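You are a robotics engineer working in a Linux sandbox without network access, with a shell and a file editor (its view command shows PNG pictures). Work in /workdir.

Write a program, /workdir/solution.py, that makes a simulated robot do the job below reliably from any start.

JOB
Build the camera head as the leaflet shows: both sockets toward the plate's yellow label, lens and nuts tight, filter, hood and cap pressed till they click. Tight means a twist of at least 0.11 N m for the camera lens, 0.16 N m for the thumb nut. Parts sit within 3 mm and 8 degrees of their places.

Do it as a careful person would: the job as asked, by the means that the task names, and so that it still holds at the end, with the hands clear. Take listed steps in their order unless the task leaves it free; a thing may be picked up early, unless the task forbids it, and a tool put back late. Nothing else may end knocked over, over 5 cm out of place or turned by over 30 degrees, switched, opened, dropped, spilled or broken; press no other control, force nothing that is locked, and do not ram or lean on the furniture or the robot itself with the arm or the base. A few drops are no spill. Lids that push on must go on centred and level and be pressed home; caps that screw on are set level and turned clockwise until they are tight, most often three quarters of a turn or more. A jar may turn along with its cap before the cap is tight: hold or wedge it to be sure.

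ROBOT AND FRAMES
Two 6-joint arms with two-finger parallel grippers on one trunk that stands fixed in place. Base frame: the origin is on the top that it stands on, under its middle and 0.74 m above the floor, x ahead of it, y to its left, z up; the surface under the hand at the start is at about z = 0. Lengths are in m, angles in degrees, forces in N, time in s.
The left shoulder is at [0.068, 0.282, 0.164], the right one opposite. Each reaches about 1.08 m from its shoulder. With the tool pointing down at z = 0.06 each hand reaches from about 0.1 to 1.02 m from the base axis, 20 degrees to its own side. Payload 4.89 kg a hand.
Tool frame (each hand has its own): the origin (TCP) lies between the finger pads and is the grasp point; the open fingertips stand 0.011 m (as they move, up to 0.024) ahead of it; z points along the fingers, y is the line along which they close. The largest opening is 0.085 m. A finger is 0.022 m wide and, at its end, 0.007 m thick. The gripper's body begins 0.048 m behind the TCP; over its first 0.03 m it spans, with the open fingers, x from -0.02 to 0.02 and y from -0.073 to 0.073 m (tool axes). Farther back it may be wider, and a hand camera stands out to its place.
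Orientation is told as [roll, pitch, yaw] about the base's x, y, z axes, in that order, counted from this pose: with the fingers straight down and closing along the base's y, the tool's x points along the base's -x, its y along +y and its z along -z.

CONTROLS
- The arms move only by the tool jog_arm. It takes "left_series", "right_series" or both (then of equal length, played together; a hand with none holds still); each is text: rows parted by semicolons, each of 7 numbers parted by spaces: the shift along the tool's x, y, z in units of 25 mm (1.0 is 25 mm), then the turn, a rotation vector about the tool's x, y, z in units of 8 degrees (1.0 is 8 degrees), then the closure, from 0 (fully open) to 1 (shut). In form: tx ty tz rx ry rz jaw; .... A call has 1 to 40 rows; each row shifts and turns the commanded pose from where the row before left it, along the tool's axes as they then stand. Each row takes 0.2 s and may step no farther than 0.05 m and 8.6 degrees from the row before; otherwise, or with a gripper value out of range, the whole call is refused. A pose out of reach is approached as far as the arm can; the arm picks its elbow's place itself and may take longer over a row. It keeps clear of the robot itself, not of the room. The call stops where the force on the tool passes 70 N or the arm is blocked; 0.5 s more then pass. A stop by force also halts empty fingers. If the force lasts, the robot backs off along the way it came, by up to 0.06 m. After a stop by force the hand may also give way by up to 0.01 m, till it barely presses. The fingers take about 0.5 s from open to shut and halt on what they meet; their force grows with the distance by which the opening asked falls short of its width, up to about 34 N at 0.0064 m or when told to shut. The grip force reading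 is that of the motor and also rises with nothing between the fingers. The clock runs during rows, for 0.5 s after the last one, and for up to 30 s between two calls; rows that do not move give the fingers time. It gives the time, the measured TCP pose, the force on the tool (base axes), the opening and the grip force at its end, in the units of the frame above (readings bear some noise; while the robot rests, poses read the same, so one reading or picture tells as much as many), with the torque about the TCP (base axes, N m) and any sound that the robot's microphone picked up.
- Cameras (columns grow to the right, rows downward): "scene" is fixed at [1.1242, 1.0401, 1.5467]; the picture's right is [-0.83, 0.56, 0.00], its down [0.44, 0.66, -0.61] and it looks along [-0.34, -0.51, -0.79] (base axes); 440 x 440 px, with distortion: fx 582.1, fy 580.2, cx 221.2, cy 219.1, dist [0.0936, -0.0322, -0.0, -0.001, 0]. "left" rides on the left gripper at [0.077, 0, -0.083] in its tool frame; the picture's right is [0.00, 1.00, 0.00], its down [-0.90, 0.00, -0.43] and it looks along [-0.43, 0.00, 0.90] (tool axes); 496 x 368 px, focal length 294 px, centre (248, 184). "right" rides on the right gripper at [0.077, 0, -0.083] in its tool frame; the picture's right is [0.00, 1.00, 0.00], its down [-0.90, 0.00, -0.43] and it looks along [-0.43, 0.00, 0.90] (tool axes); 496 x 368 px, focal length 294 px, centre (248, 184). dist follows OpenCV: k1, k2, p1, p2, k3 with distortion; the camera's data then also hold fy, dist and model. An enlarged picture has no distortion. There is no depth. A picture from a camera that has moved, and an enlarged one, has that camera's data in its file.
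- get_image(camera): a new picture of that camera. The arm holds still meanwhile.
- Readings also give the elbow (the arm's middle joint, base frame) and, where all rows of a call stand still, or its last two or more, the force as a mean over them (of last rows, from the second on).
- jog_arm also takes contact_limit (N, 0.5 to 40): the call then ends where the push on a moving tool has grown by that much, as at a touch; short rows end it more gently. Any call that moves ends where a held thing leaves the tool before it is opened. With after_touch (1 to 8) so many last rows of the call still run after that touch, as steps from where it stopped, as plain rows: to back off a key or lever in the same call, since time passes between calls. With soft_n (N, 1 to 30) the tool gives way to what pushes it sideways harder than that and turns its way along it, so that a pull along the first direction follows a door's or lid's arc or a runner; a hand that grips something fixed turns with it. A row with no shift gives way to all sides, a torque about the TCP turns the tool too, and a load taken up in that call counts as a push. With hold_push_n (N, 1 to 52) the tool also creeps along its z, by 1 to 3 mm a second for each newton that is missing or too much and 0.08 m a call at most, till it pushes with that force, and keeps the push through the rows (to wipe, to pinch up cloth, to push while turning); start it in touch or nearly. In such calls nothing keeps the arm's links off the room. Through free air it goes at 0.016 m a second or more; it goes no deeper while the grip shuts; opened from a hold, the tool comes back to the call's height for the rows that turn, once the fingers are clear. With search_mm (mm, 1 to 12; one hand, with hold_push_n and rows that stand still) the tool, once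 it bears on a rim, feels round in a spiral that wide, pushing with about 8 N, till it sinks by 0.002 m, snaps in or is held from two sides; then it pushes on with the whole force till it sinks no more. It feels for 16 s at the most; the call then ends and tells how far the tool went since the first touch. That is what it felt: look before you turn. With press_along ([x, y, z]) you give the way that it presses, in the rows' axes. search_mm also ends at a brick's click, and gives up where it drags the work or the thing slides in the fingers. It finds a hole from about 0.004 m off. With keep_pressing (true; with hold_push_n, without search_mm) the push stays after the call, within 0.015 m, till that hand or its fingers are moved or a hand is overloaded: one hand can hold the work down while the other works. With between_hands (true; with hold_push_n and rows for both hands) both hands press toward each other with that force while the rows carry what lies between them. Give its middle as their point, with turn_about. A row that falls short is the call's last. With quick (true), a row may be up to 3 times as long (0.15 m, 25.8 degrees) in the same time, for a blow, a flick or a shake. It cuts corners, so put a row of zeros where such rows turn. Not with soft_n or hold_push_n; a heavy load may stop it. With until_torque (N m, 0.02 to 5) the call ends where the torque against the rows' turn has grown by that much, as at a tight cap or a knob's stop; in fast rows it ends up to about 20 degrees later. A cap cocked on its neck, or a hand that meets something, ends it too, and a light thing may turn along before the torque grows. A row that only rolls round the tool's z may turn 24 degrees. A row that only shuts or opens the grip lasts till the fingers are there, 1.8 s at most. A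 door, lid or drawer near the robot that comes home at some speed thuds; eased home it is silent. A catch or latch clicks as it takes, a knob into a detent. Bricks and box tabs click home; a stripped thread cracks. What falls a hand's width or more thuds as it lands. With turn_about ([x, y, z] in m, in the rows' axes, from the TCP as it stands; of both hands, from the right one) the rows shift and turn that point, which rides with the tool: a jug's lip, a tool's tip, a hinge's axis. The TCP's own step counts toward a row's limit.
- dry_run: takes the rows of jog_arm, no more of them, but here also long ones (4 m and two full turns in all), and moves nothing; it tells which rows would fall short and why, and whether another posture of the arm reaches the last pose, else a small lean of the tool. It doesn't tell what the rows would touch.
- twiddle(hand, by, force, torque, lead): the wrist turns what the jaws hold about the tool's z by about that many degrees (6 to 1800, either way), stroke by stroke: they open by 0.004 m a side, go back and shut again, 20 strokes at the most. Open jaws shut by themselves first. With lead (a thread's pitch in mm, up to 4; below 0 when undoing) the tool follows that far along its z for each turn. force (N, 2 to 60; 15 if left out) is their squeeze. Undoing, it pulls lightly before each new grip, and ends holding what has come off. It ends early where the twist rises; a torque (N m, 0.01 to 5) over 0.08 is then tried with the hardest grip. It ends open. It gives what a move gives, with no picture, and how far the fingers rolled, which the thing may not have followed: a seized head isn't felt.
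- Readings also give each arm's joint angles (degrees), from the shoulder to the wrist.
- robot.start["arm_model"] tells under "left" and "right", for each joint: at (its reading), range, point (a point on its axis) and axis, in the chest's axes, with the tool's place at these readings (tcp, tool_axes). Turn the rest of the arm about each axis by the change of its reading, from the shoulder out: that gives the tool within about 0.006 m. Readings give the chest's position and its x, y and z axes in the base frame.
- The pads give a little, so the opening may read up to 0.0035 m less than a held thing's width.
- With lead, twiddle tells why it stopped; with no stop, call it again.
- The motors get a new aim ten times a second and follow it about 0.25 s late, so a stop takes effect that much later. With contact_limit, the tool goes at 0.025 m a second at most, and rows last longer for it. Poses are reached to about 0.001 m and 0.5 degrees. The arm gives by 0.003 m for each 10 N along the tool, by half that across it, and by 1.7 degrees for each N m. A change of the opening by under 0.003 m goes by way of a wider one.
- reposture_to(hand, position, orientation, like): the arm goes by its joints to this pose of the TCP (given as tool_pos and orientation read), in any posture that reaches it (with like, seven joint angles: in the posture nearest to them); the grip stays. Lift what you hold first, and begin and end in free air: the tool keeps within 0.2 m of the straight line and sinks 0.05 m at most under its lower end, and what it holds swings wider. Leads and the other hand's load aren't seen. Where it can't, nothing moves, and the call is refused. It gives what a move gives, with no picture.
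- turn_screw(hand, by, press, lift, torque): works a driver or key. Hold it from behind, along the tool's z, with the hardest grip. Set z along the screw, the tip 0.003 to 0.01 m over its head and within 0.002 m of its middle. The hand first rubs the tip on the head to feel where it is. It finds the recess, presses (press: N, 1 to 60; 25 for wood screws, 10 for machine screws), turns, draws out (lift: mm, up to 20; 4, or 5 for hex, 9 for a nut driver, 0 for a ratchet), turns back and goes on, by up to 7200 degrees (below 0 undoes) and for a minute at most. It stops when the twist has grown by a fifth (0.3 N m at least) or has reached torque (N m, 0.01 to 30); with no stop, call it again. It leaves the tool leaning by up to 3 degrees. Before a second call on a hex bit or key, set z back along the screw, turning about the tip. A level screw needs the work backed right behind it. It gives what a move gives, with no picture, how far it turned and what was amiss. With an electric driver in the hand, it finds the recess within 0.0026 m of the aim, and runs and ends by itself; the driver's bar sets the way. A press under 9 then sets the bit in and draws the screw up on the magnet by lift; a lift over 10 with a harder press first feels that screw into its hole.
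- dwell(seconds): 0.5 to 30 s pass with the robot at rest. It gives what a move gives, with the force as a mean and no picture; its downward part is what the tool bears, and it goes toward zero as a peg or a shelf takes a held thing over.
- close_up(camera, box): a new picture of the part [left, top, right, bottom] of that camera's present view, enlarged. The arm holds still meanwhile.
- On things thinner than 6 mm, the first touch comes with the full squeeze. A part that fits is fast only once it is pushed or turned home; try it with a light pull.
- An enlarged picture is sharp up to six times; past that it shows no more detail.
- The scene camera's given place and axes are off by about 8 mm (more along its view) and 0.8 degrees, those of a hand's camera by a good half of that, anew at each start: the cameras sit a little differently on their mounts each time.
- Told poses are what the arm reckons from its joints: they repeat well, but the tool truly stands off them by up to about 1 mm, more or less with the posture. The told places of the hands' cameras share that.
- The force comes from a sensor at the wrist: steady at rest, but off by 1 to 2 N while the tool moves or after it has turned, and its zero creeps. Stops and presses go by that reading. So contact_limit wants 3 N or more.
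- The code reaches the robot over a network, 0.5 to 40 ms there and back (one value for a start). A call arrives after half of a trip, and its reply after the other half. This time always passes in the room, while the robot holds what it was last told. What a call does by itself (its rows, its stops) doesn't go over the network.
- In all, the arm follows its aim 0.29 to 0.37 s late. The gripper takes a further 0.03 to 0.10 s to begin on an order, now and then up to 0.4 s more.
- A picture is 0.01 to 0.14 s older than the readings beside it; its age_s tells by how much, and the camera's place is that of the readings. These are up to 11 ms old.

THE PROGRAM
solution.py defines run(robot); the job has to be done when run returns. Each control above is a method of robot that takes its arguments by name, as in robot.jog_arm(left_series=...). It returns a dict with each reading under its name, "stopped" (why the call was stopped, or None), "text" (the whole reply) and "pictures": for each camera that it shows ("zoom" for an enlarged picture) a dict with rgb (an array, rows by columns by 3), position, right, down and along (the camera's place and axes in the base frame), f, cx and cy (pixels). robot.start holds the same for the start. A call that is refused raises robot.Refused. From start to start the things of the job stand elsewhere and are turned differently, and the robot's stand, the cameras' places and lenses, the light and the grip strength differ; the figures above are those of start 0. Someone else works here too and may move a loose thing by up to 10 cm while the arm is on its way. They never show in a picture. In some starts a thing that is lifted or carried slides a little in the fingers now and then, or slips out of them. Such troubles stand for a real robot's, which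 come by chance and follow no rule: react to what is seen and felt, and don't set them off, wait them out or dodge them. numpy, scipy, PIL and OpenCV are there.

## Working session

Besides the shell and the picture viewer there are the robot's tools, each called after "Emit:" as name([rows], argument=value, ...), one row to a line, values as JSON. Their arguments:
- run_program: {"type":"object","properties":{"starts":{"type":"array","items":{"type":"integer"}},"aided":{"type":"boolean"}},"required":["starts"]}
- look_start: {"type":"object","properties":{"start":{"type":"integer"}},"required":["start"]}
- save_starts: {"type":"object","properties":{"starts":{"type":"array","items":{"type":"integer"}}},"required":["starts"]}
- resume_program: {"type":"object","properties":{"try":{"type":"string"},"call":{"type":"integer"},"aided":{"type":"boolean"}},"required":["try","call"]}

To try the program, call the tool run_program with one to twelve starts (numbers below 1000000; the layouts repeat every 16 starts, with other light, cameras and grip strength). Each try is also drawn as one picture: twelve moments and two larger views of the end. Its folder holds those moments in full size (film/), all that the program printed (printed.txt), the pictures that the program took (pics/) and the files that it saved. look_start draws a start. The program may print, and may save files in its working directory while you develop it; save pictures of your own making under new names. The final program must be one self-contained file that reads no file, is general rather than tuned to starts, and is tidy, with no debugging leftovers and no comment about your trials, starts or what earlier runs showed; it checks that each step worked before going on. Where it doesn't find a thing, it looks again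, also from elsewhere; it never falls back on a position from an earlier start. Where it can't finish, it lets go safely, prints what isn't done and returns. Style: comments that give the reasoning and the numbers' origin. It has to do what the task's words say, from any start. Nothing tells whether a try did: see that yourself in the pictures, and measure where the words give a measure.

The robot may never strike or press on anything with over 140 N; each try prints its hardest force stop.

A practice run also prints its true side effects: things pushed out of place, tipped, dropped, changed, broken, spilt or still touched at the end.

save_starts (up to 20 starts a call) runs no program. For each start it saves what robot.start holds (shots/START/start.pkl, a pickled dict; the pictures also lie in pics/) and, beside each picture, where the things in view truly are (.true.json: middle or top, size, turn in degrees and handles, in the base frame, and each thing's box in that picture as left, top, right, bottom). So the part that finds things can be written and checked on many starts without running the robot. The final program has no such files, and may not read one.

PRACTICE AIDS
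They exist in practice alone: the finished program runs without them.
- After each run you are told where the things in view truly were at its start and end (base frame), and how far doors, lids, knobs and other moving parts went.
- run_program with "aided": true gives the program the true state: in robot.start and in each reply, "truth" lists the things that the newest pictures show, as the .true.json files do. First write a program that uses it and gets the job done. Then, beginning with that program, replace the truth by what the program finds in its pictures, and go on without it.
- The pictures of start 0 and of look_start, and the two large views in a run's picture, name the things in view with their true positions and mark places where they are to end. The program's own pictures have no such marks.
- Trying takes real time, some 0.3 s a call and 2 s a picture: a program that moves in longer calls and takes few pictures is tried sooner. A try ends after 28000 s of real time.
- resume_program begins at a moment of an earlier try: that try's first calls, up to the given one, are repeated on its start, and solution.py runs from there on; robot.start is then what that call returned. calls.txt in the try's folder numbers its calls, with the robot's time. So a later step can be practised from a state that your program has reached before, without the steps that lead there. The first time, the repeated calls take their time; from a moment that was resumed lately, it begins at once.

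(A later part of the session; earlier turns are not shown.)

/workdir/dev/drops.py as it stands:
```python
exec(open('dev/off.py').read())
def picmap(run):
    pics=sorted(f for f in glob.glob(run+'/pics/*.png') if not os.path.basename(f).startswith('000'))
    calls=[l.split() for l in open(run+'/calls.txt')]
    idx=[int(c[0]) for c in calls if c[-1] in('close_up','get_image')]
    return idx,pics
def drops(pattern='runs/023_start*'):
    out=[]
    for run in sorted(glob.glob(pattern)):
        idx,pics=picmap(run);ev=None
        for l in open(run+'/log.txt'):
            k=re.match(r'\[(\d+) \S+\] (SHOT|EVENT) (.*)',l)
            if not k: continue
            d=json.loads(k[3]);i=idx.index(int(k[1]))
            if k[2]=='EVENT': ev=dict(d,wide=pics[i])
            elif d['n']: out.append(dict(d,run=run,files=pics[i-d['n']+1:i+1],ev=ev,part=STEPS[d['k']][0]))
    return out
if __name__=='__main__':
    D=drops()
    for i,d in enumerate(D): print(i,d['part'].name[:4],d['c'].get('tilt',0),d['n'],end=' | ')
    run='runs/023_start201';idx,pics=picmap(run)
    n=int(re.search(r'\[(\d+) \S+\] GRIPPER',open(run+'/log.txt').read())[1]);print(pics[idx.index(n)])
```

```bash
cd /workdir && export OMP_NUM_THREADS=1 OPENBLAS_NUM_THREADS=1 && cat dev/t17.py; timeout 500 python3 dev/t17.py 2>&1 | tail -20; sed -n 1,324p src/a_vision.py
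```

```text
exec(open('dev/drops.py').read().split("if __name__")[0])
import pickle
from PIL import Image
st=pickle.load(open(sorted(glob.glob('shots/*/start.pkl'))[0],'rb'))
np.set_printoptions(precision=3,suppress=True)
for side in ('left','right'):
    m=st['arm_model'][side]
    print(m['point'])
    print(st[side+'_elbow'],st[side+'_tool_pos'])
run='runs/026_start306';idx,pics=picmap(run);ims=[]
for n in (476,478,480,482):
    k=min(range(len(idx)),key=lambda i:abs(idx[i]-n));ims.append(cv2.resize(load(pics[k])['rgb'],(400,297),interpolation=cv2.INTER_AREA))
run='runs/026_start307';idx,pics=picmap(run)
print(open(run+'/calls.txt').readlines()[476][:200]);print([l for l in open(run+'/log.txt') if 'fence' in l][-1])
Image.fromarray(np.hstack(ims)).save('dev/m.png')
[[0.06, 0.42, 0.0], [0.0674, 0.2822, 0.0], [0.0674, 0.2822, 0.0], [-0.0177, 0.4088, 0.4178], [0.362, 0.4293, 0.3226], [0.3689, 0.3025, 0.3226], [0.4689, 0.3078, 0.2228]]
[-0.0179, 0.4089, 0.5819] [0.469, 0.3077, 0.2448]
[[0.06, -0.42, 0.0], [0.0154, -0.2894, 0.0], [0.0154, -0.2894, 0.0], [0.132, -0.388, 0.4177], [0.4963, -0.2637, 0.3432], [0.4553, -0.1435, 0.3432], [0.55, -0.1113, 0.2432]]
[0.1319, -0.388, 0.5821] [0.5498, -0.1116, 0.2653]
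477 1314.5 s jog_arm

[49 58.2] fence [280.0, 280.0, 280.0, 280.0, 280.0, 280.0, 280.0, 280.0, 280.0, 280.0, 290.0, 295.0, 300.0, 305.0, 310.0, 315.0, 320.0, 325.0, 330.0, 335.0, 340.0, 345.0, 345.0, 350.0, 350.0, 350.0, 315.0, 280.0, 280.0, 280.0, 280.0, 280.0, 280.0, 280.0, 280.0, 280.0, 280.0]

from dataclasses import dataclass
from functools import cache

import cv2
import numpy as np
from scipy.ndimage import gaussian_filter1d
from scipy.optimize import least_squares
from scipy.spatial.transform import Rotation

MM = 1e-3
UP = np.array([0.0, 0.0, 1.0])


# ---------------------------------------------------------------- poses

def turn(vector):
    return Rotation.from_rotvec(vector).as_matrix()


def spin(degrees):
    return turn(UP * np.radians(degrees))


def wrap(degrees, period=360.0):
    return (degrees + period / 2) % period - period / 2


def heading(degrees):
    return np.array([np.cos(np.radians(degrees)), np.sin(np.radians(degrees)), 0.0])


class Pose:
    """A rigid frame: origin p (m) and axes as the columns of R."""

    def __init__(self, p=(0, 0, 0), R=np.eye(3)):
        self.p, self.R = np.array(p, float), np.array(R, float)

    def __matmul__(self, other):
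        return Pose(self(other.p), self.R @ other.R)

    def __call__(self, points):
        return np.asarray(points, float) @ self.R.T + self.p

    def inv(self):
        return Pose(-self.p @ self.R, self.R.T)

    def shifted(self, by):
        return Pose(self.p + by, self.R)

    def nudged(self, x):
        """Shifted by x[:3] and turned about its own origin by x[3:6], both in the outer axes."""
        return Pose(self.p + x[:3], turn(x[3:6]) @ self.R)

    @property
    def yaw(self):
        return np.degrees(np.arctan2(self.R[1, 0], self.R[0, 0]))

    @property
    def tilt(self):
        return np.degrees(np.arccos(np.clip(self.R[2, 2], -1, 1)))


def upright(p, yaw=0.0):
    return Pose(p, spin(yaw))


# ---------------------------------------------------------------- pictures

# Colour differences that an edge shows from its inner to its outer side.
BRIGHT = np.array([1, 1, 1]) / 3
DARK = -BRIGHT
YELLOW = np.array([0.5, 0.5, -1.0])
RED = np.array([1.0, -0.5, -0.5])
BLUE = np.array([-0.3, -0.7, 1.0])
OFF_MAT = np.array([1.0, -1.3, 0.3])      # blind to grey, so shadows and glints count little
ANY = np.zeros(3)
MAT_COLOUR = np.array([88.0, 138.0, 110.0])   # the mat under neutral light; pictures are balanced to it


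def ramp(value, low, high):
    return np.clip((value - low) / (high - low), 0, 1)


def mat_balance(rgb):
    """Gains that give the green mat its usual colour, or None where little of it shows."""
    pixels = rgb[::3, ::3].reshape(-1, 3).astype(float)
    r, g, b = pixels.T
    green = (g > 1.2 * r) & (g > b) & (g > 40)
    return MAT_COLOUR / np.median(pixels[green], axis=0) if green.mean() > 0.15 else None


class View:
    """One picture with its camera. `mount` is the camera's true pose in its told frame."""

    def __init__(self, picture, gains, mount=Pose()):
        self.raw, self.image = picture["rgb"].astype(np.float32), (picture["rgb"] * gains).astype(np.float32)
        u, _, vt = np.linalg.svd(np.column_stack([picture[k] for k in ("right", "down", "along")]))
        self.told = Pose(picture["position"], u @ vt)
        self.camera = self.told @ mount
        self.f = picture["f"]
        self.centre = np.array([picture["cx"], picture["cy"]]) - 0.5   # told from the picture's corner
        self.hidden = np.zeros(self.image.shape[:2], bool)      # pixels that belong to known things
        self._classes = None

    def pixels(self, points, camera=None):
        camera = camera or self.camera
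        d = (points - camera.p) @ camera.R
        return self.centre + self.f * d[..., :2] / np.maximum(d[..., 2:], 1e-3)

    def inside(self, uv, margin=3):
        height, width = self.image.shape[:2]
        within = (uv > margin).all(-1) & (uv < [width - 1 - margin, height - 1 - margin]).all(-1)
        u, v = (uv * within[..., None]).astype(int).T
        return within & ~self.hidden[v, u].T

    def classes(self, name):
        """How well each pixel fits a colour class, 0 to 1; a leading '-' asks for the opposite."""
        if self._classes is None:
            # In bright light a coloured face clips in its main channel; that is made good by a quarter.
            clipped = ramp(self.raw, 240, 255) * ramp(-self.raw.min(2, keepdims=True), -215, -185)
            r, g, b = cv2.split(cv2.GaussianBlur(self.image * (1 + clipped / 4), (0, 0), 0.6))
            light = (r + g + b) / 3
            green = (g - r) / (g + r + 20)        # 0.2 on the mat, 0 on grey things
            blue = ramp((b - g) / (b + g + 20), 0.06, 0.15)
            warm = ramp(-green, 0.08, 0.2)
            yellow = ramp((np.minimum(r, g) - b) / (light + 20), 0.2, 0.4) * (1 - warm)
            mat = ramp(green, 0.07, 0.14) * (1 - blue)
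            grey = (1 - mat) * (1 - warm) * (1 - blue) * (1 - yellow)
            black = ramp(-light, -115, -90) * (1 - warm) * (1 - ramp(green, 0.1, 0.18))
            self._classes = {
                "mat": mat, "blue": blue, "red": warm, "grey": grey, "metal": (1 - mat) * (1 - blue),
                "yellow": yellow * ramp(light, 90, 120),
                "brass": ramp((g - b) / (g + b + 20), 0.17, 0.27) * ramp(green, -0.25, -0.18),
                "dark": ramp(-light, -105, -80), "light": light / 255,
                "navy": np.maximum(blue, ramp((b - r) / (b + r + 20), 0.2, 0.3)),       # blue that mirrors the mat
                "black": black,
                "soot": np.maximum(black, ramp(-light, -60, -45)),      # black sides mirror the mat a little
                "pale": grey * ramp(light, 45, 75),
                "white": (1 - mat) * (1 - warm) * (1 - blue) * ramp(light, 125, 160),
            }
        return 1 - self._classes[name[1:]] if name[0] == "-" else self._classes[name]

    def sample(self, name, points):
        """The class's value at points of the room; 0 where they lie outside the picture."""
        uv = self.pixels(points).astype(np.float32).reshape(-1, points.shape[-2], 2)
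        values = cv2.remap(self.classes(name), uv[..., 0], uv[..., 1], cv2.INTER_LINEAR)
        return values.reshape(points.shape[:-1])


def search(view, zones, centre, half, cell):
    """Places near `centre` where an upright part shows its rings of colour: [(score, point)], best first.

    Each zone (z, inner radius, outer radius, class; mm) is read in the level plane at its own
    height, which undoes the perspective. The score is the geometric mean over the zones.
    """
    rim = int(max(zone[2] for zone in zones) * MM / cell) + 1
    nx, ny = (np.broadcast_to(half, 2) / cell).astype(int) + rim
    gx, gy = np.meshgrid(np.arange(-nx, nx + 1) * cell, np.arange(-ny, ny + 1) * cell, indexing="ij")
    radius = np.hypot(*np.mgrid[-rim:rim + 1, -rim:rim + 1]) * cell / MM
    score = 1.0
    for z, inner, outer, name in zones:
        plane = np.dstack([gx, gy, np.full_like(gx, z * MM)]) + centre
        ring = ((radius >= inner) & (radius <= outer)).astype(np.float32)
        mean = cv2.filter2D(view.sample(name, plane), -1, ring / ring.sum(), borderType=cv2.BORDER_CONSTANT)
        score = score * np.maximum(mean, 0)
    score = score[rim:-rim, rim:-rim] ** (1 / len(zones))
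    gx, gy = gx[rim:-rim, rim:-rim], gy[rim:-rim, rim:-rim]
    found = []
    while len(found) < 20 and score.max() > 0.3:
        i = np.unravel_index(score.argmax(), score.shape)
        found.append((float(score[i]), centre + [gx[i], gy[i], 0]))
        score[np.hypot(gx - gx[i], gy - gy[i]) < rim * cell] = 0
    return found


def search_yaw(view, marks, place, period=360):
    """The turn of an upright part at which its marks (x, y, z, radius, class; mm) show best."""
    yaws = np.arange(-period / 2, period / 2, 1.0)
    turns = np.array([spin(a) for a in yaws])
    pattern = np.array([[0, 0, 0]] + [r * heading(a) for r in (0.5, 1) for a in range(0, 360, 45)])
    score = 0
    for x, y, z, radius, name in marks:
        points = ([x, y, z] + radius * pattern) * MM
        score = score + view.sample(name, np.einsum("aij,nj->ani", turns, points) + place).mean(1)
    return yaws[gaussian_filter1d(score, 1.5, mode="wrap").argmax()]


# ---------------------------------------------------------------- fitting outlines
# An outline is an array of edge points: place (3), tangent (3; the inner side lies to its left),
# the normal of the face that must look at the camera (3), and the colour difference (3).
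NEAR, FAR = 1, -1


def edge_points(places, tangents, faces, colour):
    n = len(places)
    return np.hstack([places * MM] + [np.broadcast_to(a, (n, 3)) for a in (tangents, faces, colour)])


def circle(radius, z, colour, half=0, at=(0, 0), n=48):
    """A level circle (mm); `half` keeps only the side NEAR to the camera or FAR from it."""
    out = np.array([heading(a) for a in (np.arange(n) + 0.5) * 360 / n])
    return edge_points(radius * out + [at[0], at[1], z], np.cross(UP, out), half * out if half else UP, colour)


def line(a, b, colour, n, face=UP):
    a, b = np.array(a, float), np.array(b, float)
    return edge_points(a + (b - a) * np.linspace(0.12, 0.88, n)[:, None], (b - a) / np.linalg.norm(b - a),
                       face, colour)


def rectangle(x0, x1, y0, y1, z, colour, pitch=3.5):
    corners = np.array([[x0, y0, z], [x1, y0, z], [x1, y1, z], [x0, y1, z], [x0, y0, z]], float)
    return np.vstack([line(a, b, colour, max(2, int(np.linalg.norm(b - a) / pitch)))
                      for a, b in zip(corners, corners[1:])])


def flanks(radius, z0, z1, colour, eye, at=(0, 0), n=16):
    """The two contour lines of an upright cylinder (mm) as seen from `eye` (m, in the part's frame)."""
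    dx, dy = eye[:2] / MM - at
    if np.hypot(dx, dy) < 2 * radius:
        return np.zeros((0, 12))
    toward, apart = np.degrees(np.arctan2(dy, dx)), np.degrees(np.arccos(radius / np.hypot(dx, dy)))
    lines = []
    for sign, ends in ((1, (z0, z1)), (-1, (z1, z0))):
        foot = radius * heading(toward + sign * apart) + [at[0], at[1], 0]
        lines.append(line(foot + UP * ends[0], foot + UP * ends[1], colour, n, heading(toward)))
    return np.vstack(lines)


def find_edges(view, camera, pose, outline, reach):
    """Looks across each outline point, `reach` pixels either way, for the edge that belongs to it."""
    places = pose(outline[:, :3])
    uv = view.pixels(places, camera)
    along = view.pixels(places + 0.1 * MM * outline[:, 3:6] @ pose.R.T, camera) - uv
    along /= np.linalg.norm(along, axis=1, keepdims=True) + 1e-12
    inward = np.column_stack([along[:, 1], -along[:, 0]])
    steps = np.arange(-reach - 2, reach + 2.01, 0.5)
    profile = 0
    for k in (-1, 0, 1):
        at = (uv[:, None] + steps[:, None] * inward[:, None] + k * along[:, None]).astype(np.float32)
        profile = profile + cv2.remap(view.image, at[..., 0], at[..., 1], cv2.INTER_LINEAR,
                                      borderMode=cv2.BORDER_REPLICATE) / 3
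    slope = 2 * gaussian_filter1d(profile, 1.4, axis=1, order=1)
    colour = outline[:, 9:]
    rise = np.where(colour.any(1)[:, None], (slope * colour[:, None]).sum(2), np.linalg.norm(slope, axis=2) / 2)
    peak = np.zeros(rise.shape, bool)
    peak[:, 4:-4] = (rise[:, 4:-4] >= rise[:, 5:-3]) & (rise[:, 4:-4] > rise[:, 3:-5])
    best = np.clip((rise * peak * np.exp(-0.5 * (steps / (0.8 * reach)) ** 2)).argmax(1), 1, len(steps) - 2)
    rows = np.arange(len(best))
    a, b, c = rise[rows, best - 1], rise[rows, best], rise[rows, best + 1]
    offset = steps[best] + 0.5 * np.clip(0.5 * (a - c) / (a - 2 * b + c - 1e-9), -1, 1)
    expected = view.inside(uv) & (((camera.p - places) * (outline[:, 6:9] @ pose.R.T)).sum(1) > 0)
    # 2.5 grey levels a pixel stands clear of the grain once three profiles are averaged.
    return uv + offset[:, None] * inward, inward, expected, expected & peak[rows, best] & (b > 2.5)


def edge_hits(view, pose, outline):
    """For each outline point that should show: whether an edge lies within 0.6 mm or a pixel of it."""
    close = max(1.0, 0.6 * MM * view.f / np.linalg.norm(pose.p - view.camera.p))
    uv, _, shown, ok = find_edges(view, view.camera, pose, outline, 2 * close)
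    return (ok & (np.linalg.norm(uv - view.pixels(pose(outline[:, :3])), axis=1) < close))[shown]


def fit_edges(views, outline, unpack, spread, reaches):
    """Robust Gauss-Newton fit of an outline to the edges in some views.

    unpack(x, view) gives the part's pose and the camera's for the unknowns x; `spread` is how far
    each of them may be from zero. The search narrows through `reaches` (mm at the part).
    Returns x and the share of the expected points that lie on an edge.
    """
    spread = np.asarray(spread, float)
    x = np.zeros(len(spread))
    for reach in reaches:
        seen, expected = [], 0
        for view in views:
            pose, camera = unpack(x, view)
            points = outline(pose.inv()(camera.p))
            scale = view.f * MM / np.linalg.norm(pose(points[:, :3].mean(0)) - camera.p)
            pixels = max(2.0, reach * scale)
            uv, inward, shown, ok = find_edges(view, camera, pose, points, pixels)
            seen.append((view, points[ok, :3], uv[ok], inward[ok], max(0.4, pixels / 5), max(0.9, 0.25 * scale)))
            expected += shown.sum()

        def misses(y):
            out = []
            for view, places, uv, inward, _, _ in seen:
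                pose, camera = unpack(y, view)
                out.append(((view.pixels(pose(places), camera) - uv) * inward).sum(1))
            return np.concatenate(out)

        soft, close = (np.concatenate([np.full(len(s[1]), s[k]) for s in seen]) for k in (4, 5))
        for _ in range(4):
            r = misses(x)
            J = np.column_stack([(misses(x + 1e-6 * e) - r) / 1e-6 for e in np.eye(len(x))])
            # Neighbouring points share their errors, so each counts as good to twice `soft` only.
            w = 1 / (1 + (r / soft) ** 2) / (2 * soft) ** 2
            x = x - np.linalg.solve(J.T * w @ J + np.diag(spread ** -2), J.T * w @ r + x / spread ** 2)
    return x, (np.abs(misses(x)) < close).sum() / max(expected, 20)


def fit_pose(views, outline, guess, spread, reaches=(2.0, 1.0, 0.5, 0.4)):
    """The pose near `guess` that fits best; `spread` in mm and degrees along the base's axes."""
    spread = np.concatenate([np.multiply(spread[:3], MM), np.radians(spread[3:])])
    x, share = fit_edges(views, outline, lambda x, view: (guess.nudged(x), view.camera), spread, reaches)
    return guess.nudged(x), share


def scan(view, outline, poses, blur):
    """How well an outline lies on edges, 0 to 1, at each of many like poses; `blur` (mm) suits their spacing."""
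    middle = poses[len(poses) // 2]
    points = outline(middle.inv()(view.camera.p))
    points = points[((view.camera.p - middle(points[:, :3])) * (points[:, 6:9] @ middle.R.T)).sum(1) > 0]
    R, p = np.array([pose.R for pose in poses]), np.array([pose.p for pose in poses])
    places = points[:, :3] @ R.transpose(0, 2, 1) + p[:, None]
    uv = view.pixels(places)
    along = view.pixels(places + 0.1 * MM * points[:, 3:6] @ R.transpose(0, 2, 1)) - uv
    sigma = max(0.8, blur * MM * view.f / np.linalg.norm(middle.p - view.camera.p))
    inward = 1.5 * sigma * along[..., ::-1] * [1, -1] / (np.linalg.norm(along, axis=2, keepdims=True) + 1e-12)
    image = cv2.GaussianBlur(view.image, (0, 0), sigma)
    inner, outer = (cv2.remap(image, at.astype(np.float32), None, cv2.INTER_LINEAR, borderMode=cv2.BORDER_REPLICATE)
                    for at in (uv + inward, uv - inward))
    step, colour = inner - outer, points[:, 9:]
    rise = np.where(colour.any(1), np.maximum((step * colour).sum(2), 0), np.linalg.norm(step, axis=2) / 2)
    return (rise / (rise + 25) * view.inside(uv)).mean(1)
```

```bash
cd /workdir && cat src/a2_solids.py src/b2_locate.py src/d_cal.py; cat dev/drops.py | head -50; ls dev runs | head -150
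```

```text
# ---------------------------------------------------------------- solids
# Coarse bodies (mm) with a colour class each. They serve for parts that lie in any pose, and as obstacles.

def grid(*axes):
    return np.stack(np.meshgrid(*axes, indexing="ij"), -1).reshape(-1, len(axes))


def span(low, high, step):
    return np.arange(low, high + step / 2, step)


def fill(low, high, step):
    """Evenly spaced values that include both ends."""
    return np.linspace(low, high, int((high - low) / step) + 2)


@dataclass(eq=False)
class Barrel:
    z0: float
    z1: float
    radius: float
    bore: float
    colour: str
    at: tuple = (0, 0)

    def depth(self, p):
        r = np.linalg.norm(p[..., :2] - self.at, axis=-1)
        return np.min([self.radius - r, r - (self.bore or -99), p[..., 2] - self.z0, self.z1 - p[..., 2]], axis=0)

    def points(self, step):
        return np.vstack([[[r * np.cos(a) + self.at[0], r * np.sin(a) + self.at[1], z]
                           for a, z in grid(fill(0, 2 * np.pi, step / max(r, step)), fill(self.z0, self.z1, step))]
                          for r in fill(self.bore, self.radius, step)])

    def edges(self, eye):
        return np.vstack([circle(r, z, ANY, at=self.at, n=int(3 * r)) for r in (self.radius, self.bore) if r
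                          for z in (self.z0, self.z1)]
                         + [flanks(self.radius, self.z0, self.z1, ANY, eye, self.at, int(self.z1 - self.z0) // 2)])


@dataclass(eq=False)
class Block:
    z0: float
    z1: float
    half: tuple
    colour: str
    at: tuple = (0, 0)

    @property
    def radius(self):
        return np.hypot(*self.half)

    def depth(self, p):
        return np.min([(self.half - np.abs(p[..., :2] - self.at)).min(-1), p[..., 2] - self.z0, self.z1 - p[..., 2]], axis=0)

    def points(self, step):
        return grid(*[fill(m - h, m + h, step) for m, h in zip(self.at, self.half)], fill(self.z0, self.z1, step))

    def edges(self, eye):
        xs, ys = ((m - h, m + h) for m, h in zip(self.at, self.half))
        return np.vstack([rectangle(*xs, *ys, z, ANY, 2) for z in (self.z0, self.z1)]
                         + [line((x, y, self.z0), (x, y, self.z1), ANY, int(self.z1 - self.z0) // 2) for x in xs for y in ys])


# ---------------------------------------------------------------- parts in any pose

@cache
def cloud(part, step):
    """Points (m) on the part's surface, the number of each one's colour class, and those classes."""
    colours = sorted({solid.colour for solid in part.solids})
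    shells = [(points := solid.points(step))[solid.depth(points) < 0.01] for solid in part.solids]
    return (np.vstack(shells) * MM,
            np.repeat([colours.index(solid.colour) for solid in part.solids], [len(s) for s in shells]), colours)


def contours(part, eye):
    """The edges of the part's solids that an eye (m, in the part's frame) can see."""
    edges = np.vstack([solid.edges(eye) for solid in part.solids])
    toward = eye - edges[:, :3]
    toward /= np.linalg.norm(toward, axis=1, keepdims=True)
    rays = edges[:, None, :3] / MM + toward[:, None] * np.r_[0, np.geomspace(0.7, 60, 20)][:, None]
    edges[:, 6:9] = toward
    return edges[np.max([solid.depth(rays) for solid in part.solids], axis=(0, 2)) < 0.05]


def hide(view, points, radius):
    """Marks the pixels within `radius` (mm) of points on known things."""
    mask, uv = view.hidden.astype(np.uint8), view.pixels(points)
    radii = radius * MM * view.f / np.linalg.norm(points - view.camera.p, axis=1)
    for (u, v), r in zip(uv, radii):
        if max(abs(u), abs(v)) < 2000:
            cv2.circle(mask, (round(u), round(v)), round(r), 1, -1)
    view.hidden = mask > 0


def evidence(view, colour, scale):
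    """From -1 to 1 for each pixel: whether it has this colour class. `scale` is in pixels a mm."""
    if colour == "odd":     # polished metal has no colour of its own, but it differs from its surroundings
        image = cv2.GaussianBlur(np.clip(view.image, 0, 255), (0, 0), 0.7)
        usual = cv2.medianBlur(image.astype(np.uint8), min(int(25 * scale), 120) * 2 + 1).astype(np.float32)
        change = (image - usual) / usual.mean(2, keepdims=True)
        # Beside something large and pale, plain mat would differ from its surroundings too.
        from_mat = (image - MAT_COLOUR) / MAT_COLOUR.mean()
        change = np.where((np.abs(from_mat).sum(2) < np.abs(change).sum(2))[..., None], from_mat, change)
        busy = np.abs(image - cv2.GaussianBlur(image, (0, 0), max(1, scale))).mean(2) / usual.mean(2)
        value = np.max([ramp(np.abs(change.mean(2)), 0.2, 0.45), ramp(np.ptp(change, axis=2), 0.15, 0.3),
                        ramp(cv2.GaussianBlur(busy, (0, 0), scale), 0.02, 0.05)], axis=0)
    else:
        value = view.classes(colour)
    return np.where(view.hidden, 0, 2 * value - 1).astype(np.float32)


class Matcher:
    """Compares a part, painted in its colour classes, with a view, at many places of its middle at once."""

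    def __init__(self, view, part, centre, cell):
        self.view, self.part = view, part
        self.points, self.labels, colours = cloud(part, cell / 1.5)
        self.points = self.points - part.middle
        scale = view.f * MM / np.linalg.norm(centre - view.camera.p)
        self.shrink, self.half = 1 / (scale * cell), int(0.6 * part.size / cell) + 2
        self.maps = [cv2.resize(evidence(view, colour, scale), None, fx=self.shrink, fy=self.shrink,
                                interpolation=cv2.INTER_AREA) for colour in colours]

    def cells(self, places):
        u, v = ((self.view.pixels(places) + 0.5) * self.shrink).astype(int).T
        return np.ravel_multi_index((v, u), self.maps[0].shape, mode="clip")

    def match(self, R, centre, cells):
        """The summed evidence under the part at some cells, and the number of cells that it covers."""
        points = self.points @ R.T + centre
        order = np.argsort(points @ (self.view.camera.p - centre))      # the nearest point is painted last
        uv = (self.view.pixels(points[order]) - self.view.pixels(centre)) * self.shrink
        u, v = np.clip(np.round(uv).astype(int) + self.half, 0, 2 * self.half).T
        sprite = np.full((2 * self.half + 1,) * 2, -1)
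        sprite[v, u] = self.labels[order]
        total = sum(cv2.filter2D(values, -1, (sprite == k).astype(np.float32), borderType=cv2.BORDER_CONSTANT)
                    for k, values in enumerate(self.maps))
        return total.ravel()[cells], (sprite >= 0).sum()


def attitudes(part):
    """Turns that cover all the ways in which the part can lie, some 12 degrees apart (20 for the camera)."""
    n = 100 if part is CAMERA else 300
    tilts, headings = np.degrees(np.arccos(np.linspace(1, -1, n))), np.arange(n) * 137.5     # a sunflower's spiral
    rolls = np.arange(0, part.period, 24) if part.marks else [0]
    return [turn(heading(a) * np.radians(tilt)) @ spin(roll) for tilt, a in zip(tilts, headings) for roll in rolls
            if tilt < 45 or not part.by_wall]


def resting(part, R):
    """The nearest attitude in which the part lies flat: on an end, on its round side or on a face."""
    up = R[2]             # in the part's frame
    flat = np.sign(up) * (np.abs(up) == np.abs(up).max()) if part is CAMERA else (
        np.sign(up) * UP if abs(up[2]) > 0.7 else up * [1, 1, 0])
    return Rotation.align_vectors([UP], [R @ flat])[0].as_matrix() @ R


def locate(views, part, centre):
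    """The pose of a part whose middle lies within some 35 mm of a point: (pose, quality from 0 to 1).

    Its painted solids are tried in all attitudes against the views' colours; the best few, and
    the turns of them that look much alike, are then fitted to the edges.
    """
    cell = max(1.3, part.size / 32)
    matchers = [Matcher(view, part, centre, cell) for view in views]
    places = centre + grid(*[span(-18, 18, 1)] * 2, span(-18, 24, 1)) * max(2, 0.7 * cell) * MM
    places = places[places[:, 2] > 3 * MM]
    cells = [matcher.cells(places) for matcher in matchers]

    def place(R):
        score = sum(matcher.match(R, centre, at)[0] for matcher, at in zip(matchers, cells))
        lowest = (matchers[0].points @ R[2]).min()
        best = np.where(places[:, 2] + lowest > -cell * MM, score, -np.inf).argmax()
        return score[best], Pose(places[best], R)

    def best_few(found, n, apart):
        kept = []
        for _, pose in sorted(found, key=lambda f: -f[0]):
            axes = slice(0 if part.marks else 2, 3)
            if len(kept) < n and all(np.abs(pose.R - other.R)[:, axes].max() > apart for other in kept):
                kept.append(pose)
        return kept

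    def refine(middle, resting):
        def unpack(x, view=None):
            return middle.nudged(x) @ Pose(-part.middle), view and view.camera

        spread = [0.004, 0.004, 0.0005, 0.003, 0.003, 0.15] if resting else [0.004] * 3 + [0.15] * 3
        x, _ = fit_edges(views, lambda eye: contours(part, eye), unpack, spread, (1.5 * cell + 1, 2, 1.2, 0.7))
        pose, middle = unpack(x)[0], middle.nudged(x)
        colour, area = np.sum([np.hstack(m.match(middle.R, middle.p, m.cells(middle.p[None]))) for m in matchers], axis=0)
        hits = np.concatenate([edge_hits(view, pose, contours(part, pose.inv()(view.camera.p))) for view in views])
        # Evidence is summed, not averaged, so a pose that explains more of the picture wins. A free fit can
        # bend to chance edges, so it must beat one that rests flat on the mat by a margin.
        score = colour * cell ** 2 / (0.1 * part.size) + 2 * (2 * hits.sum() - 0.8 * len(hits))
        return (score + 0.15 * abs(score) * resting, pose,
                np.sqrt(max(0, 0.5 + 0.5 * colour / area) * hits.sum() / max(len(hits), 40)))

    nudges = [turn(0.1 * step) for step in grid(*[(-1, 0, 1)] * 3)]
    guesses = best_few([place(R) for R in attitudes(part)], 12, 0.35)
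    guesses = best_few([place(nudge @ pose.R) for pose in guesses for nudge in nudges], 9, 0.3)
    twins = ([spin(a) for a in (90, 180, 270)] if part is CAMERA else [spin(120), spin(240)] if part.by_wall
             else [turn([0, np.pi, 0])])
    guesses += [pose @ Pose(R=twin) for pose in guesses[:3] for twin in twins]
    results = [refine(guess, False) for guess in guesses]
    for _, pose, _ in sorted(results, key=lambda result: -result[0])[:5]:
        R = resting(part, pose.R)
        middle = pose(part.middle) * [1, 1, 0] - UP * (matchers[0].points @ R[2]).min()
        if np.linalg.norm(middle - pose(part.middle)) < 6 * MM:
            results.append(refine(Pose(middle, R), True))
    results = sorted(results, key=lambda result: -result[0])
    log("locate", part.name, [(s, p.tilt, q) for s, p, q in results])
    _, pose, quality = results[0]
    if part.reversible and pose.tilt > 90:
        pose = pose @ Pose(2 * part.middle, turn([0, np.pi, 0]))
    return pose.shifted(UP * max(0, -pose(cloud(part, 3)[0])[:, 2].min())), quality


def suspects(view, part, seen):
    """Places on the table where something unknown shows: the nearest to `seen` and those of the part's colour first."""
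    _, regions, sizes, _ = cv2.connectedComponentsWithStats((view.classes("mat") > 0.5).astype(np.uint8))
    if len(sizes) < 2:
        return []
    mat = cv2.convexHull(cv2.findNonZero((regions == 1 + sizes[1:, cv2.CC_STAT_AREA].argmax()).astype(np.uint8)))
    mask = cv2.erode(cv2.fillConvexPoly(np.zeros(regions.shape, np.float32), mat, 1), np.ones((5, 5)))
    shown = sum(weight * mask * np.maximum(0, evidence(view, colour, view.f * MM / view.camera.p[2]))
                for colour, weight in ((part.solids[0].colour, 0.75), ("odd", 0.25)))
    xs, ys = span(0.25, 0.8, 2 * MM), view.camera.p[1] + span(-0.45, 0.45, 2 * MM)
    plane = grid(xs, ys, [0.015]).reshape(len(xs), len(ys), 3)
    uv = view.pixels(plane).astype(np.float32)
    density = cv2.GaussianBlur(cv2.remap(shown, uv, None, cv2.INTER_LINEAR), (0, 0), part.size / 8)
    score = density * (density > 0.08) / (1 + (np.linalg.norm((plane - seen)[..., :2], axis=2) / 0.2) ** 2)
    places = []
    while score.max() > 0 and len(places) < 3:
        places.append(plane[np.unravel_index(score.argmax(), score.shape)])
        score[np.linalg.norm(plane - places[-1], axis=2) < (0.6 * part.size + 20) * MM] = 0
    return places


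# ---------------------------------------------------------------- the hand cameras' true places

def vantage(x, y, z):
    """The tool pose that puts the hand camera at a point, with the fingers tipped out of the way below it."""
    R = turn([0, np.radians(16), 0]) @ FINGERS_DOWN
    return Pose(np.array([x, y, z]) - R @ HAND_CAMERA.p, R)


def calibrate(hand, plate):
    """Fits the camera's mount and the plate together to four views of the empty plate.

    Turning the wrist between the views tells an error of the mount from one of the plate's place.
    Returns the plate's pose, or None if the views do not agree on it.
    """
    outline = np.vstack([LABEL, RIM, NEST])
    views, poses = [], []
    for yaw, x, y, z in ((0, 0, 70, 200), (-100, 10, 0, 180), (80, 10, 0, 180), (0, 10, -40, 180)):
        yaw, y = yaw * hand.sign, y * hand.sign
        hand.move(tool(plate.p * [1, 1, 0] + spin(yaw) @ [x, y, z] * MM, yaw))
        view = hand.look_at(PLATE, plate, 18)
        guess, _ = sight(view, PLATE, plate.p * [1, 1, 0], 0.03)
        if guess is None:
            return None
        pose, _ = fit_pose([view], PLATE.outline, guess, (5, 5, 8, 1, 1, 3), (5, 3, 1.5))
        pose, _ = fit_pose([view], lambda eye: outline, pose, (5, 5, 8, 1, 1, 3), (1.5, 1, 0.7))
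        views.append(view)
        poses.append(pose)
    start = upright(poses[0].p * [1, 1, 0], poses[0].yaw)
    corners = np.array([0.07 * heading(a) + 0.014 * UP for a in range(0, 360, 90)])
    # The mount is off by some 6 mm and 0.6 degrees; the plate lies flat on the table.
    spread = np.array([6 * MM] * 3 + [np.radians(0.6)] * 3 + [0.02, 0.02, 0.7 * MM, 0.002, 0.002, 0.05])

    def mismatch(x):
        mount = Pose().nudged(x[:6])
        errors = [((view.told @ mount @ view.camera.inv() @ pose)(corners) - start.nudged(x[6:])(corners)).ravel()
                  for view, pose in zip(views, poses)]
        return np.concatenate(errors + [0.5 * MM * x / spread]) / MM

    rough = least_squares(mismatch, np.zeros(12), x_scale=spread).x
    mount, start = Pose().nudged(rough[:6]), start.nudged(rough[6:])
    x, share = fit_edges(views, lambda eye: outline,
                         lambda x, view: (start.nudged(x[6:]), view.told @ mount.nudged(x[:6])), spread, (2, 1, 0.7))
    log("calibrate", hand.side, mount.nudged(x[:6]), start.nudged(x[6:]), share)
    if share < 0.75:
        return None
    hand.mount, plate = mount.nudged(x[:6]), start.nudged(x[6:])
    return upright(plate.p * [1, 1, 0], plate.yaw)
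exec(open('dev/off.py').read())
def picmap(run):
    pics=sorted(f for f in glob.glob(run+'/pics/*.png') if not os.path.basename(f).startswith('000'))
    calls=[l.split() for l in open(run+'/calls.txt')]
    idx=[int(c[0]) for c in calls if c[-1] in('close_up','get_image')]
    return idx,pics
def drops(pattern='runs/023_start*'):
    out=[]
    for run in sorted(glob.glob(pattern)):
        idx,pics=picmap(run);ev=None
        for l in open(run+'/log.txt'):
            k=re.match(r'\[(\d+) \S+\] (SHOT|EVENT) (.*)',l)
            if not k: continue
            d=json.loads(k[3]);i=idx.index(int(k[1]))
            if k[2]=='EVENT': ev=dict(d,wide=pics[i])
            elif d['n']: out.append(dict(d,run=run,files=pics[i-d['n']+1:i+1],ev=ev,part=STEPS[d['k']][0]))
    return out
if __name__=='__main__':
    D=drops()
    for i,d in enumerate(D): print(i,d['part'].name[:4],d['c'].get('tilt',0),d['n'],end=' | ')
    run='runs/023_start201';idx,pics=picmap(run)
    n=int(re.search(r'\[(\d+) \S+\] GRIPPER',open(run+'/log.txt').read())[1]);print(pics[idx.index(n)])
dev:
build.sh
dbg.py
det1.py
det2.py
det3.py
det4.py
drops.py
ed.py
geo1.py
geo2.py
geo3.py
geo4.py
geo5.py
geo6.py
geo7.py
geo8.py
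ih1.py
layouts.py
leaf.pkl
leaves.py
lib0.py
loc.pkl
m.png
m1.png
m2.png
mont.py
off.py
pic.py
plate14.json
shots.py
t1.py
t10.py
t11.py
t12.py
t13.py
t14.py
t15.py
t16.py
t17.py
t18.py
t19.py
t2.py
t20.py
t21.py
t22.py
t23.py
t24.py
t3.py
t4.py
t5.py
t6.py
t7.py
t8.py
t9.py
vis0.py
x1.py
x10.py
x11.py
x12.py
x2.py
x3.py
x4.py
x5.py
x6.py
x7.py
x8.py
x9.py
xlib.py

runs:
002_start1
003_start0
004_start14
005_start14
006_start14
007_start14
008_start14
009_start14
010_start14
011_start14
012_start0
012_start12
012_start3
012_start5
012_start6
012_start9
013_start5
014_start0
014_start12
014_start6
014_start9
015_start2
015_start5
016_start5
017_start5
018_start5
019_start0
019_start2
020_start0
020_start3
020_start6
020_start9
021_start3
022_start101
022_start102
022_start103
022_start104
022_start105
022_start106
022_start107
022_start108
022_start109
022_start110
022_start111
022_start112
023_start201
023_start202
023_start203
023_start204
023_start205
023_start206
023_start207
023_start208
024_start203
025_start301
025_start302
025_start303
025_start304
026_start305
026_start306
026_start307
026_start308
026_start309
026_start310
026_start311
026_start312
027_start1
027_start13
027_start14
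027_start6
028_start0
028_start14
```

Emit:
run_program(starts=[400,406,413,414])

```text
start 400: the program ran to its end; ended at 1114 s after 397 calls; force stops 0; side effects: none; picture: runs/029_start400/film.png
truly, at the start (base frame, m): head plate middle [0.511, 0.132, 0.065], turned 91.0 degrees; inspection camera middle [0.42, -0.025, 0.024], turned 128.0 degrees; line laser middle [0.624, 0.244, 0.023], turned 63.0 degrees; line laser middle [0.562, 0.301, 0.023], turned 67.0 degrees; spacer tube middle [0.4, -0.225, 0.05], turned 90.0 degrees; spacer tube middle [0.4, -0.17, 0.05], turned 90.0 degrees; spacer tube middle [0.4, -0.115, 0.05], turned 90.0 degrees; ring light middle [0.42, 0.299, 0.009], turned 94.0 degrees; diffuser ring middle [0.388, 0.503, 0.005], turned 79.0 degrees; camera lens middle [0.512, -0.047, 0.023], turned 58.0 degrees; lens filter middle [0.483, -0.242, 0.008], turned 69.0 degrees; lens hood middle [0.551, -0.174, 0.016], turned 107.0 degrees; lens cap middle [0.635, -0.024, 0.006], turned 68.0 degrees; thumb nut middle [0.642, 0.349, 0.007], turned 65.0 degrees; thumb nut middle [0.504, 0.46, 0.007], turned 110.0 degrees; thumb nut middle [0.578, 0.416, 0.007], turned 79.0 degrees
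truly, at the end (base frame, m): head plate middle [0.509, 0.132, 0.065], turned 89.0 degrees; inspection camera middle [0.516, 0.132, 0.038], turned 89.0 degrees; line laser middle [0.476, 0.079, 0.037], turned 21.0 degrees; line laser middle [0.479, 0.187, 0.037], turned 75.0 degrees; spacer tube middle [0.446, 0.134, 0.055], turned 169.0 degrees; spacer tube middle [0.54, 0.077, 0.055], turned 108.0 degrees; spacer tube middle [0.542, 0.186, 0.055], turned 109.0 degrees; ring light middle [0.511, 0.132, 0.106], turned 89.0 degrees; diffuser ring middle [0.514, 0.123, 0.119], turned -151.0 degrees; camera lens middle [0.509, 0.132, 0.081], turned 179.0 degrees; lens filter middle [0.509, 0.132, 0.106], turned 102.0 degrees; lens hood middle [0.509, 0.132, 0.126], turned 135.0 degrees; lens cap middle [0.509, 0.132, 0.14], turned 56.0 degrees; thumb nut middle [0.539, 0.077, 0.131], turned -9.0 degrees; thumb nut middle [0.446, 0.134, 0.131], turned 19.0 degrees; thumb nut middle [0.542, 0.186, 0.131], turned 3.0 degrees
The camera head is built.

start 406: the program ran to its end; ended at 1396 s after 489 calls; force stops 0; side effects: none; picture: runs/029_start406/film.png
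truly, at the start (base frame, m): head plate middle [0.53, 0.095, 0.065], turned 72.0 degrees; inspection camera middle [0.463, -0.064, 0.024], turned 130.0 degrees; line laser middle [0.582, 0.233, 0.023], turned 87.0 degrees; line laser middle [0.496, 0.375, 0.023], turned 123.0 degrees; spacer tube middle [0.4, -0.225, 0.05], turned 90.0 degrees; spacer tube middle [0.4, -0.17, 0.05], turned 90.0 degrees; spacer tube middle [0.4, -0.115, 0.05], turned 90.0 degrees; ring light middle [0.417, 0.279, 0.009], turned 92.0 degrees; diffuser ring middle [0.482, 0.504, 0.005], turned 92.0 degrees; camera lens middle [0.525, -0.184, 0.023], turned 76.0 degrees; lens filter middle [0.563, -0.277, 0.008], turned 54.0 degrees; lens hood middle [0.643, -0.219, 0.016], turned 72.0 degrees; lens cap middle [0.593, -0.087, 0.006], turned 98.0 degrees; thumb nut middle [0.645, 0.332, 0.007], turned 83.0 degrees; thumb nut middle [0.6, 0.425, 0.007], turned 117.0 degrees; thumb nut middle [0.547, 0.335, 0.007], turned 106.0 degrees
truly, at the end (base frame, m): head plate middle [0.529, 0.095, 0.065], turned 71.0 degrees; inspection camera middle [0.536, 0.092, 0.038], turned 71.0 degrees; line laser middle [0.517, 0.157, 0.037], turned 98.0 degrees; line laser middle [0.482, 0.054, 0.037], turned -117.0 degrees; spacer tube middle [0.47, 0.115, 0.055], turned 162.0 degrees; spacer tube middle [0.542, 0.033, 0.055], turned 101.0 degrees; spacer tube middle [0.577, 0.136, 0.055], turned 101.0 degrees; ring light middle [0.531, 0.095, 0.106], turned 71.0 degrees; diffuser ring middle [0.521, 0.098, 0.119], turned 71.0 degrees; camera lens middle [0.53, 0.095, 0.081], turned -138.0 degrees; lens filter middle [0.53, 0.095, 0.106], turned 90.0 degrees; lens hood middle [0.53, 0.095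, 0.126], turned 104.0 degrees; lens cap middle [0.53, 0.095, 0.14], turned 140.0 degrees; thumb nut middle [0.47, 0.115, 0.131], turned 173.0 degrees; thumb nut middle [0.542, 0.033, 0.131], turned -171.0 degrees; thumb nut middle [0.577, 0.136, 0.131], turned 61.0 degrees
Step 10: the fingers met something over the diffuser.
The camera head is built.

start 413: the program ran to its end; ended at 2891 s after 988 calls; force stops 0; side effects: none; picture: runs/029_start413/film.png
truly, at the start (base frame, m): head plate middle [0.446, 0.104, 0.065], turned 83.0 degrees; inspection camera middle [0.602, 0.018, 0.024], turned 134.0 degrees; line laser middle [0.658, 0.142, 0.023], turned 94.0 degrees; line laser middle [0.597, 0.235, 0.023], turned 111.0 degrees; spacer tube middle [0.4, -0.225, 0.05], turned 90.0 degrees; spacer tube middle [0.4, -0.17, 0.05], turned 90.0 degrees; spacer tube middle [0.4, -0.115, 0.05], turned 90.0 degrees; ring light middle [0.461, 0.3, 0.009], turned 90.0 degrees; diffuser ring middle [0.383, 0.449, 0.005], turned 87.0 degrees; camera lens middle [0.456, -0.069, 0.023], turned 122.0 degrees; lens filter middle [0.497, -0.209, 0.008], turned 128.0 degrees; lens hood middle [0.605, -0.178, 0.016], turned 115.0 degrees; lens cap middle [0.561, -0.084, 0.006], turned 72.0 degrees; thumb nut middle [0.576, 0.286, 0.007], turned 118.0 degrees; thumb nut middle [0.649, 0.394, 0.007], turned 83.0 degrees; thumb nut middle [0.497, 0.541, 0.007], turned 80.0 degrees
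truly, at the end (base frame, m): head plate middle [0.444, 0.105, 0.065], turned 78.0 degrees; inspection camera middle [0.451, 0.104, 0.038], turned 79.0 degrees; line laser middle [0.424, 0.165, 0.037], turned 112.0 degrees; line laser middle [0.402, 0.059, 0.037], turned -121.0 degrees; spacer tube middle [0.383, 0.118, 0.055], turned 169.0 degrees; spacer tube middle [0.464, 0.046, 0.056], turned 108.0 degrees; spacer tube middle [0.486, 0.153, 0.055], turned 108.0 degrees; ring light middle [0.445, 0.106, 0.106], turned 79.0 degrees; diffuser ring middle [0.451, 0.112, 0.119], turned -42.0 degrees; camera lens middle [0.444, 0.105, 0.081], turned -107.0 degrees; lens filter middle [0.444, 0.105, 0.106], turned 158.0 degrees; lens hood middle [0.605, -0.178, 0.016], turned 115.0 degrees; lens cap middle [0.561, -0.084, 0.006], turned 72.0 degrees; thumb nut middle [0.486, 0.153, 0.131], turned 55.0 degrees; thumb nut middle [0.521, 0.279, 0.013], turned 66.0 degrees; thumb nut middle [0.382, 0.118, 0.131], turned 87.0 degrees
Step 3: the filter slipped out of the fingers.
Step 10: the diffuser slipped out of the fingers.
Step 13: the nut slipped out of the fingers.
Step 13: the nut could not be taken up.
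Step 13: the fingers cannot get at the nut.
Step 13: the nut could not be taken up.
Step 13: the nut could not be taken up.
Step 13: the fingers cannot get at the nut.
Gave up: step 13 failed 6 times. Not fitted: nut, hood, cap.

start 414: the program ran to its end; ended at 722 s after 315 calls; force stops 0; side effects: none; picture: runs/029_start414/film.png
truly, at the start (base frame, m): head plate middle [0.512, 0.097, 0.065], turned 81.0 degrees; inspection camera middle [0.484, -0.042, 0.024], turned 99.0 degrees; line laser middle [0.57, 0.227, 0.023], turned 114.0 degrees; line laser middle [0.516, 0.238, 0.023], turned 60.0 degrees; spacer tube middle [0.4, -0.225, 0.05], turned 90.0 degrees; spacer tube middle [0.4, -0.17, 0.05], turned 90.0 degrees; spacer tube middle [0.4, -0.115, 0.05], turned 90.0 degrees; ring light middle [0.413, 0.318, 0.009], turned 91.0 degrees; diffuser ring middle [0.41, 0.508, 0.005], turned 108.0 degrees; camera lens middle [0.493, -0.128, 0.023], turned 101.0 degrees; lens filter middle [0.477, -0.227, 0.008], turned 91.0 degrees; lens hood middle [0.632, -0.233, 0.016], turned 115.0 degrees; lens cap middle [0.604, -0.127, 0.006], turned 71.0 degrees; thumb nut middle [0.539, 0.4, 0.007], turned 60.0 degrees; thumb nut middle [0.65, 0.322, 0.007], turned 93.0 degrees; thumb nut middle [0.587, 0.35, 0.007], turned 91.0 degrees
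truly, at the end (base frame, m): head plate middle [0.512, 0.097, 0.065], turned 76.0 degrees; inspection camera middle [0.519, 0.095, 0.038], turned 77.0 degrees; line laser middle [0.468, 0.051, 0.037], turned 70.0 degrees; line laser middle [0.495, 0.157, 0.037], turned 76.0 degrees; spacer tube middle [0.529, 0.036, 0.056], turned 111.0 degrees; spacer tube middle [0.451, 0.113, 0.056], turned 156.0 degrees; spacer tube middle [0.556, 0.142, 0.056], turned 105.0 degrees; ring light middle [0.513, 0.096, 0.106], turned 76.0 degrees; diffuser ring middle [0.365, 0.556, 0.005], turned 110.0 degrees; camera lens middle [0.512, 0.097, 0.081], turned -130.0 degrees; lens filter middle [0.512, 0.097, 0.106], turned 122.0 degrees; lens hood middle [0.632, -0.233, 0.016], turned 115.0 degrees; lens cap middle [0.604, -0.127, 0.006], turned 71.0 degrees; thumb nut middle [0.539, 0.4, 0.007], turned 60.0 degrees; thumb nut middle [0.65, 0.322, 0.007], turned 93.0 degrees; thumb nut middle [0.587, 0.35, 0.007], turned 91.0 degrees
Step 10: the diffuser could not be taken up.
Step 10: the fingers cannot get at the diffuser.
Step 10: the fingers cannot get at the diffuser.
Step 10: the fingers cannot get at the diffuser.
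Step 10: the fingers cannot get at the diffuser.
Step 10: the fingers cannot get at the diffuser.
Gave up: step 10 failed 6 times. Not fitted: diffuser, nut, nut, nut, hood, cap.
```

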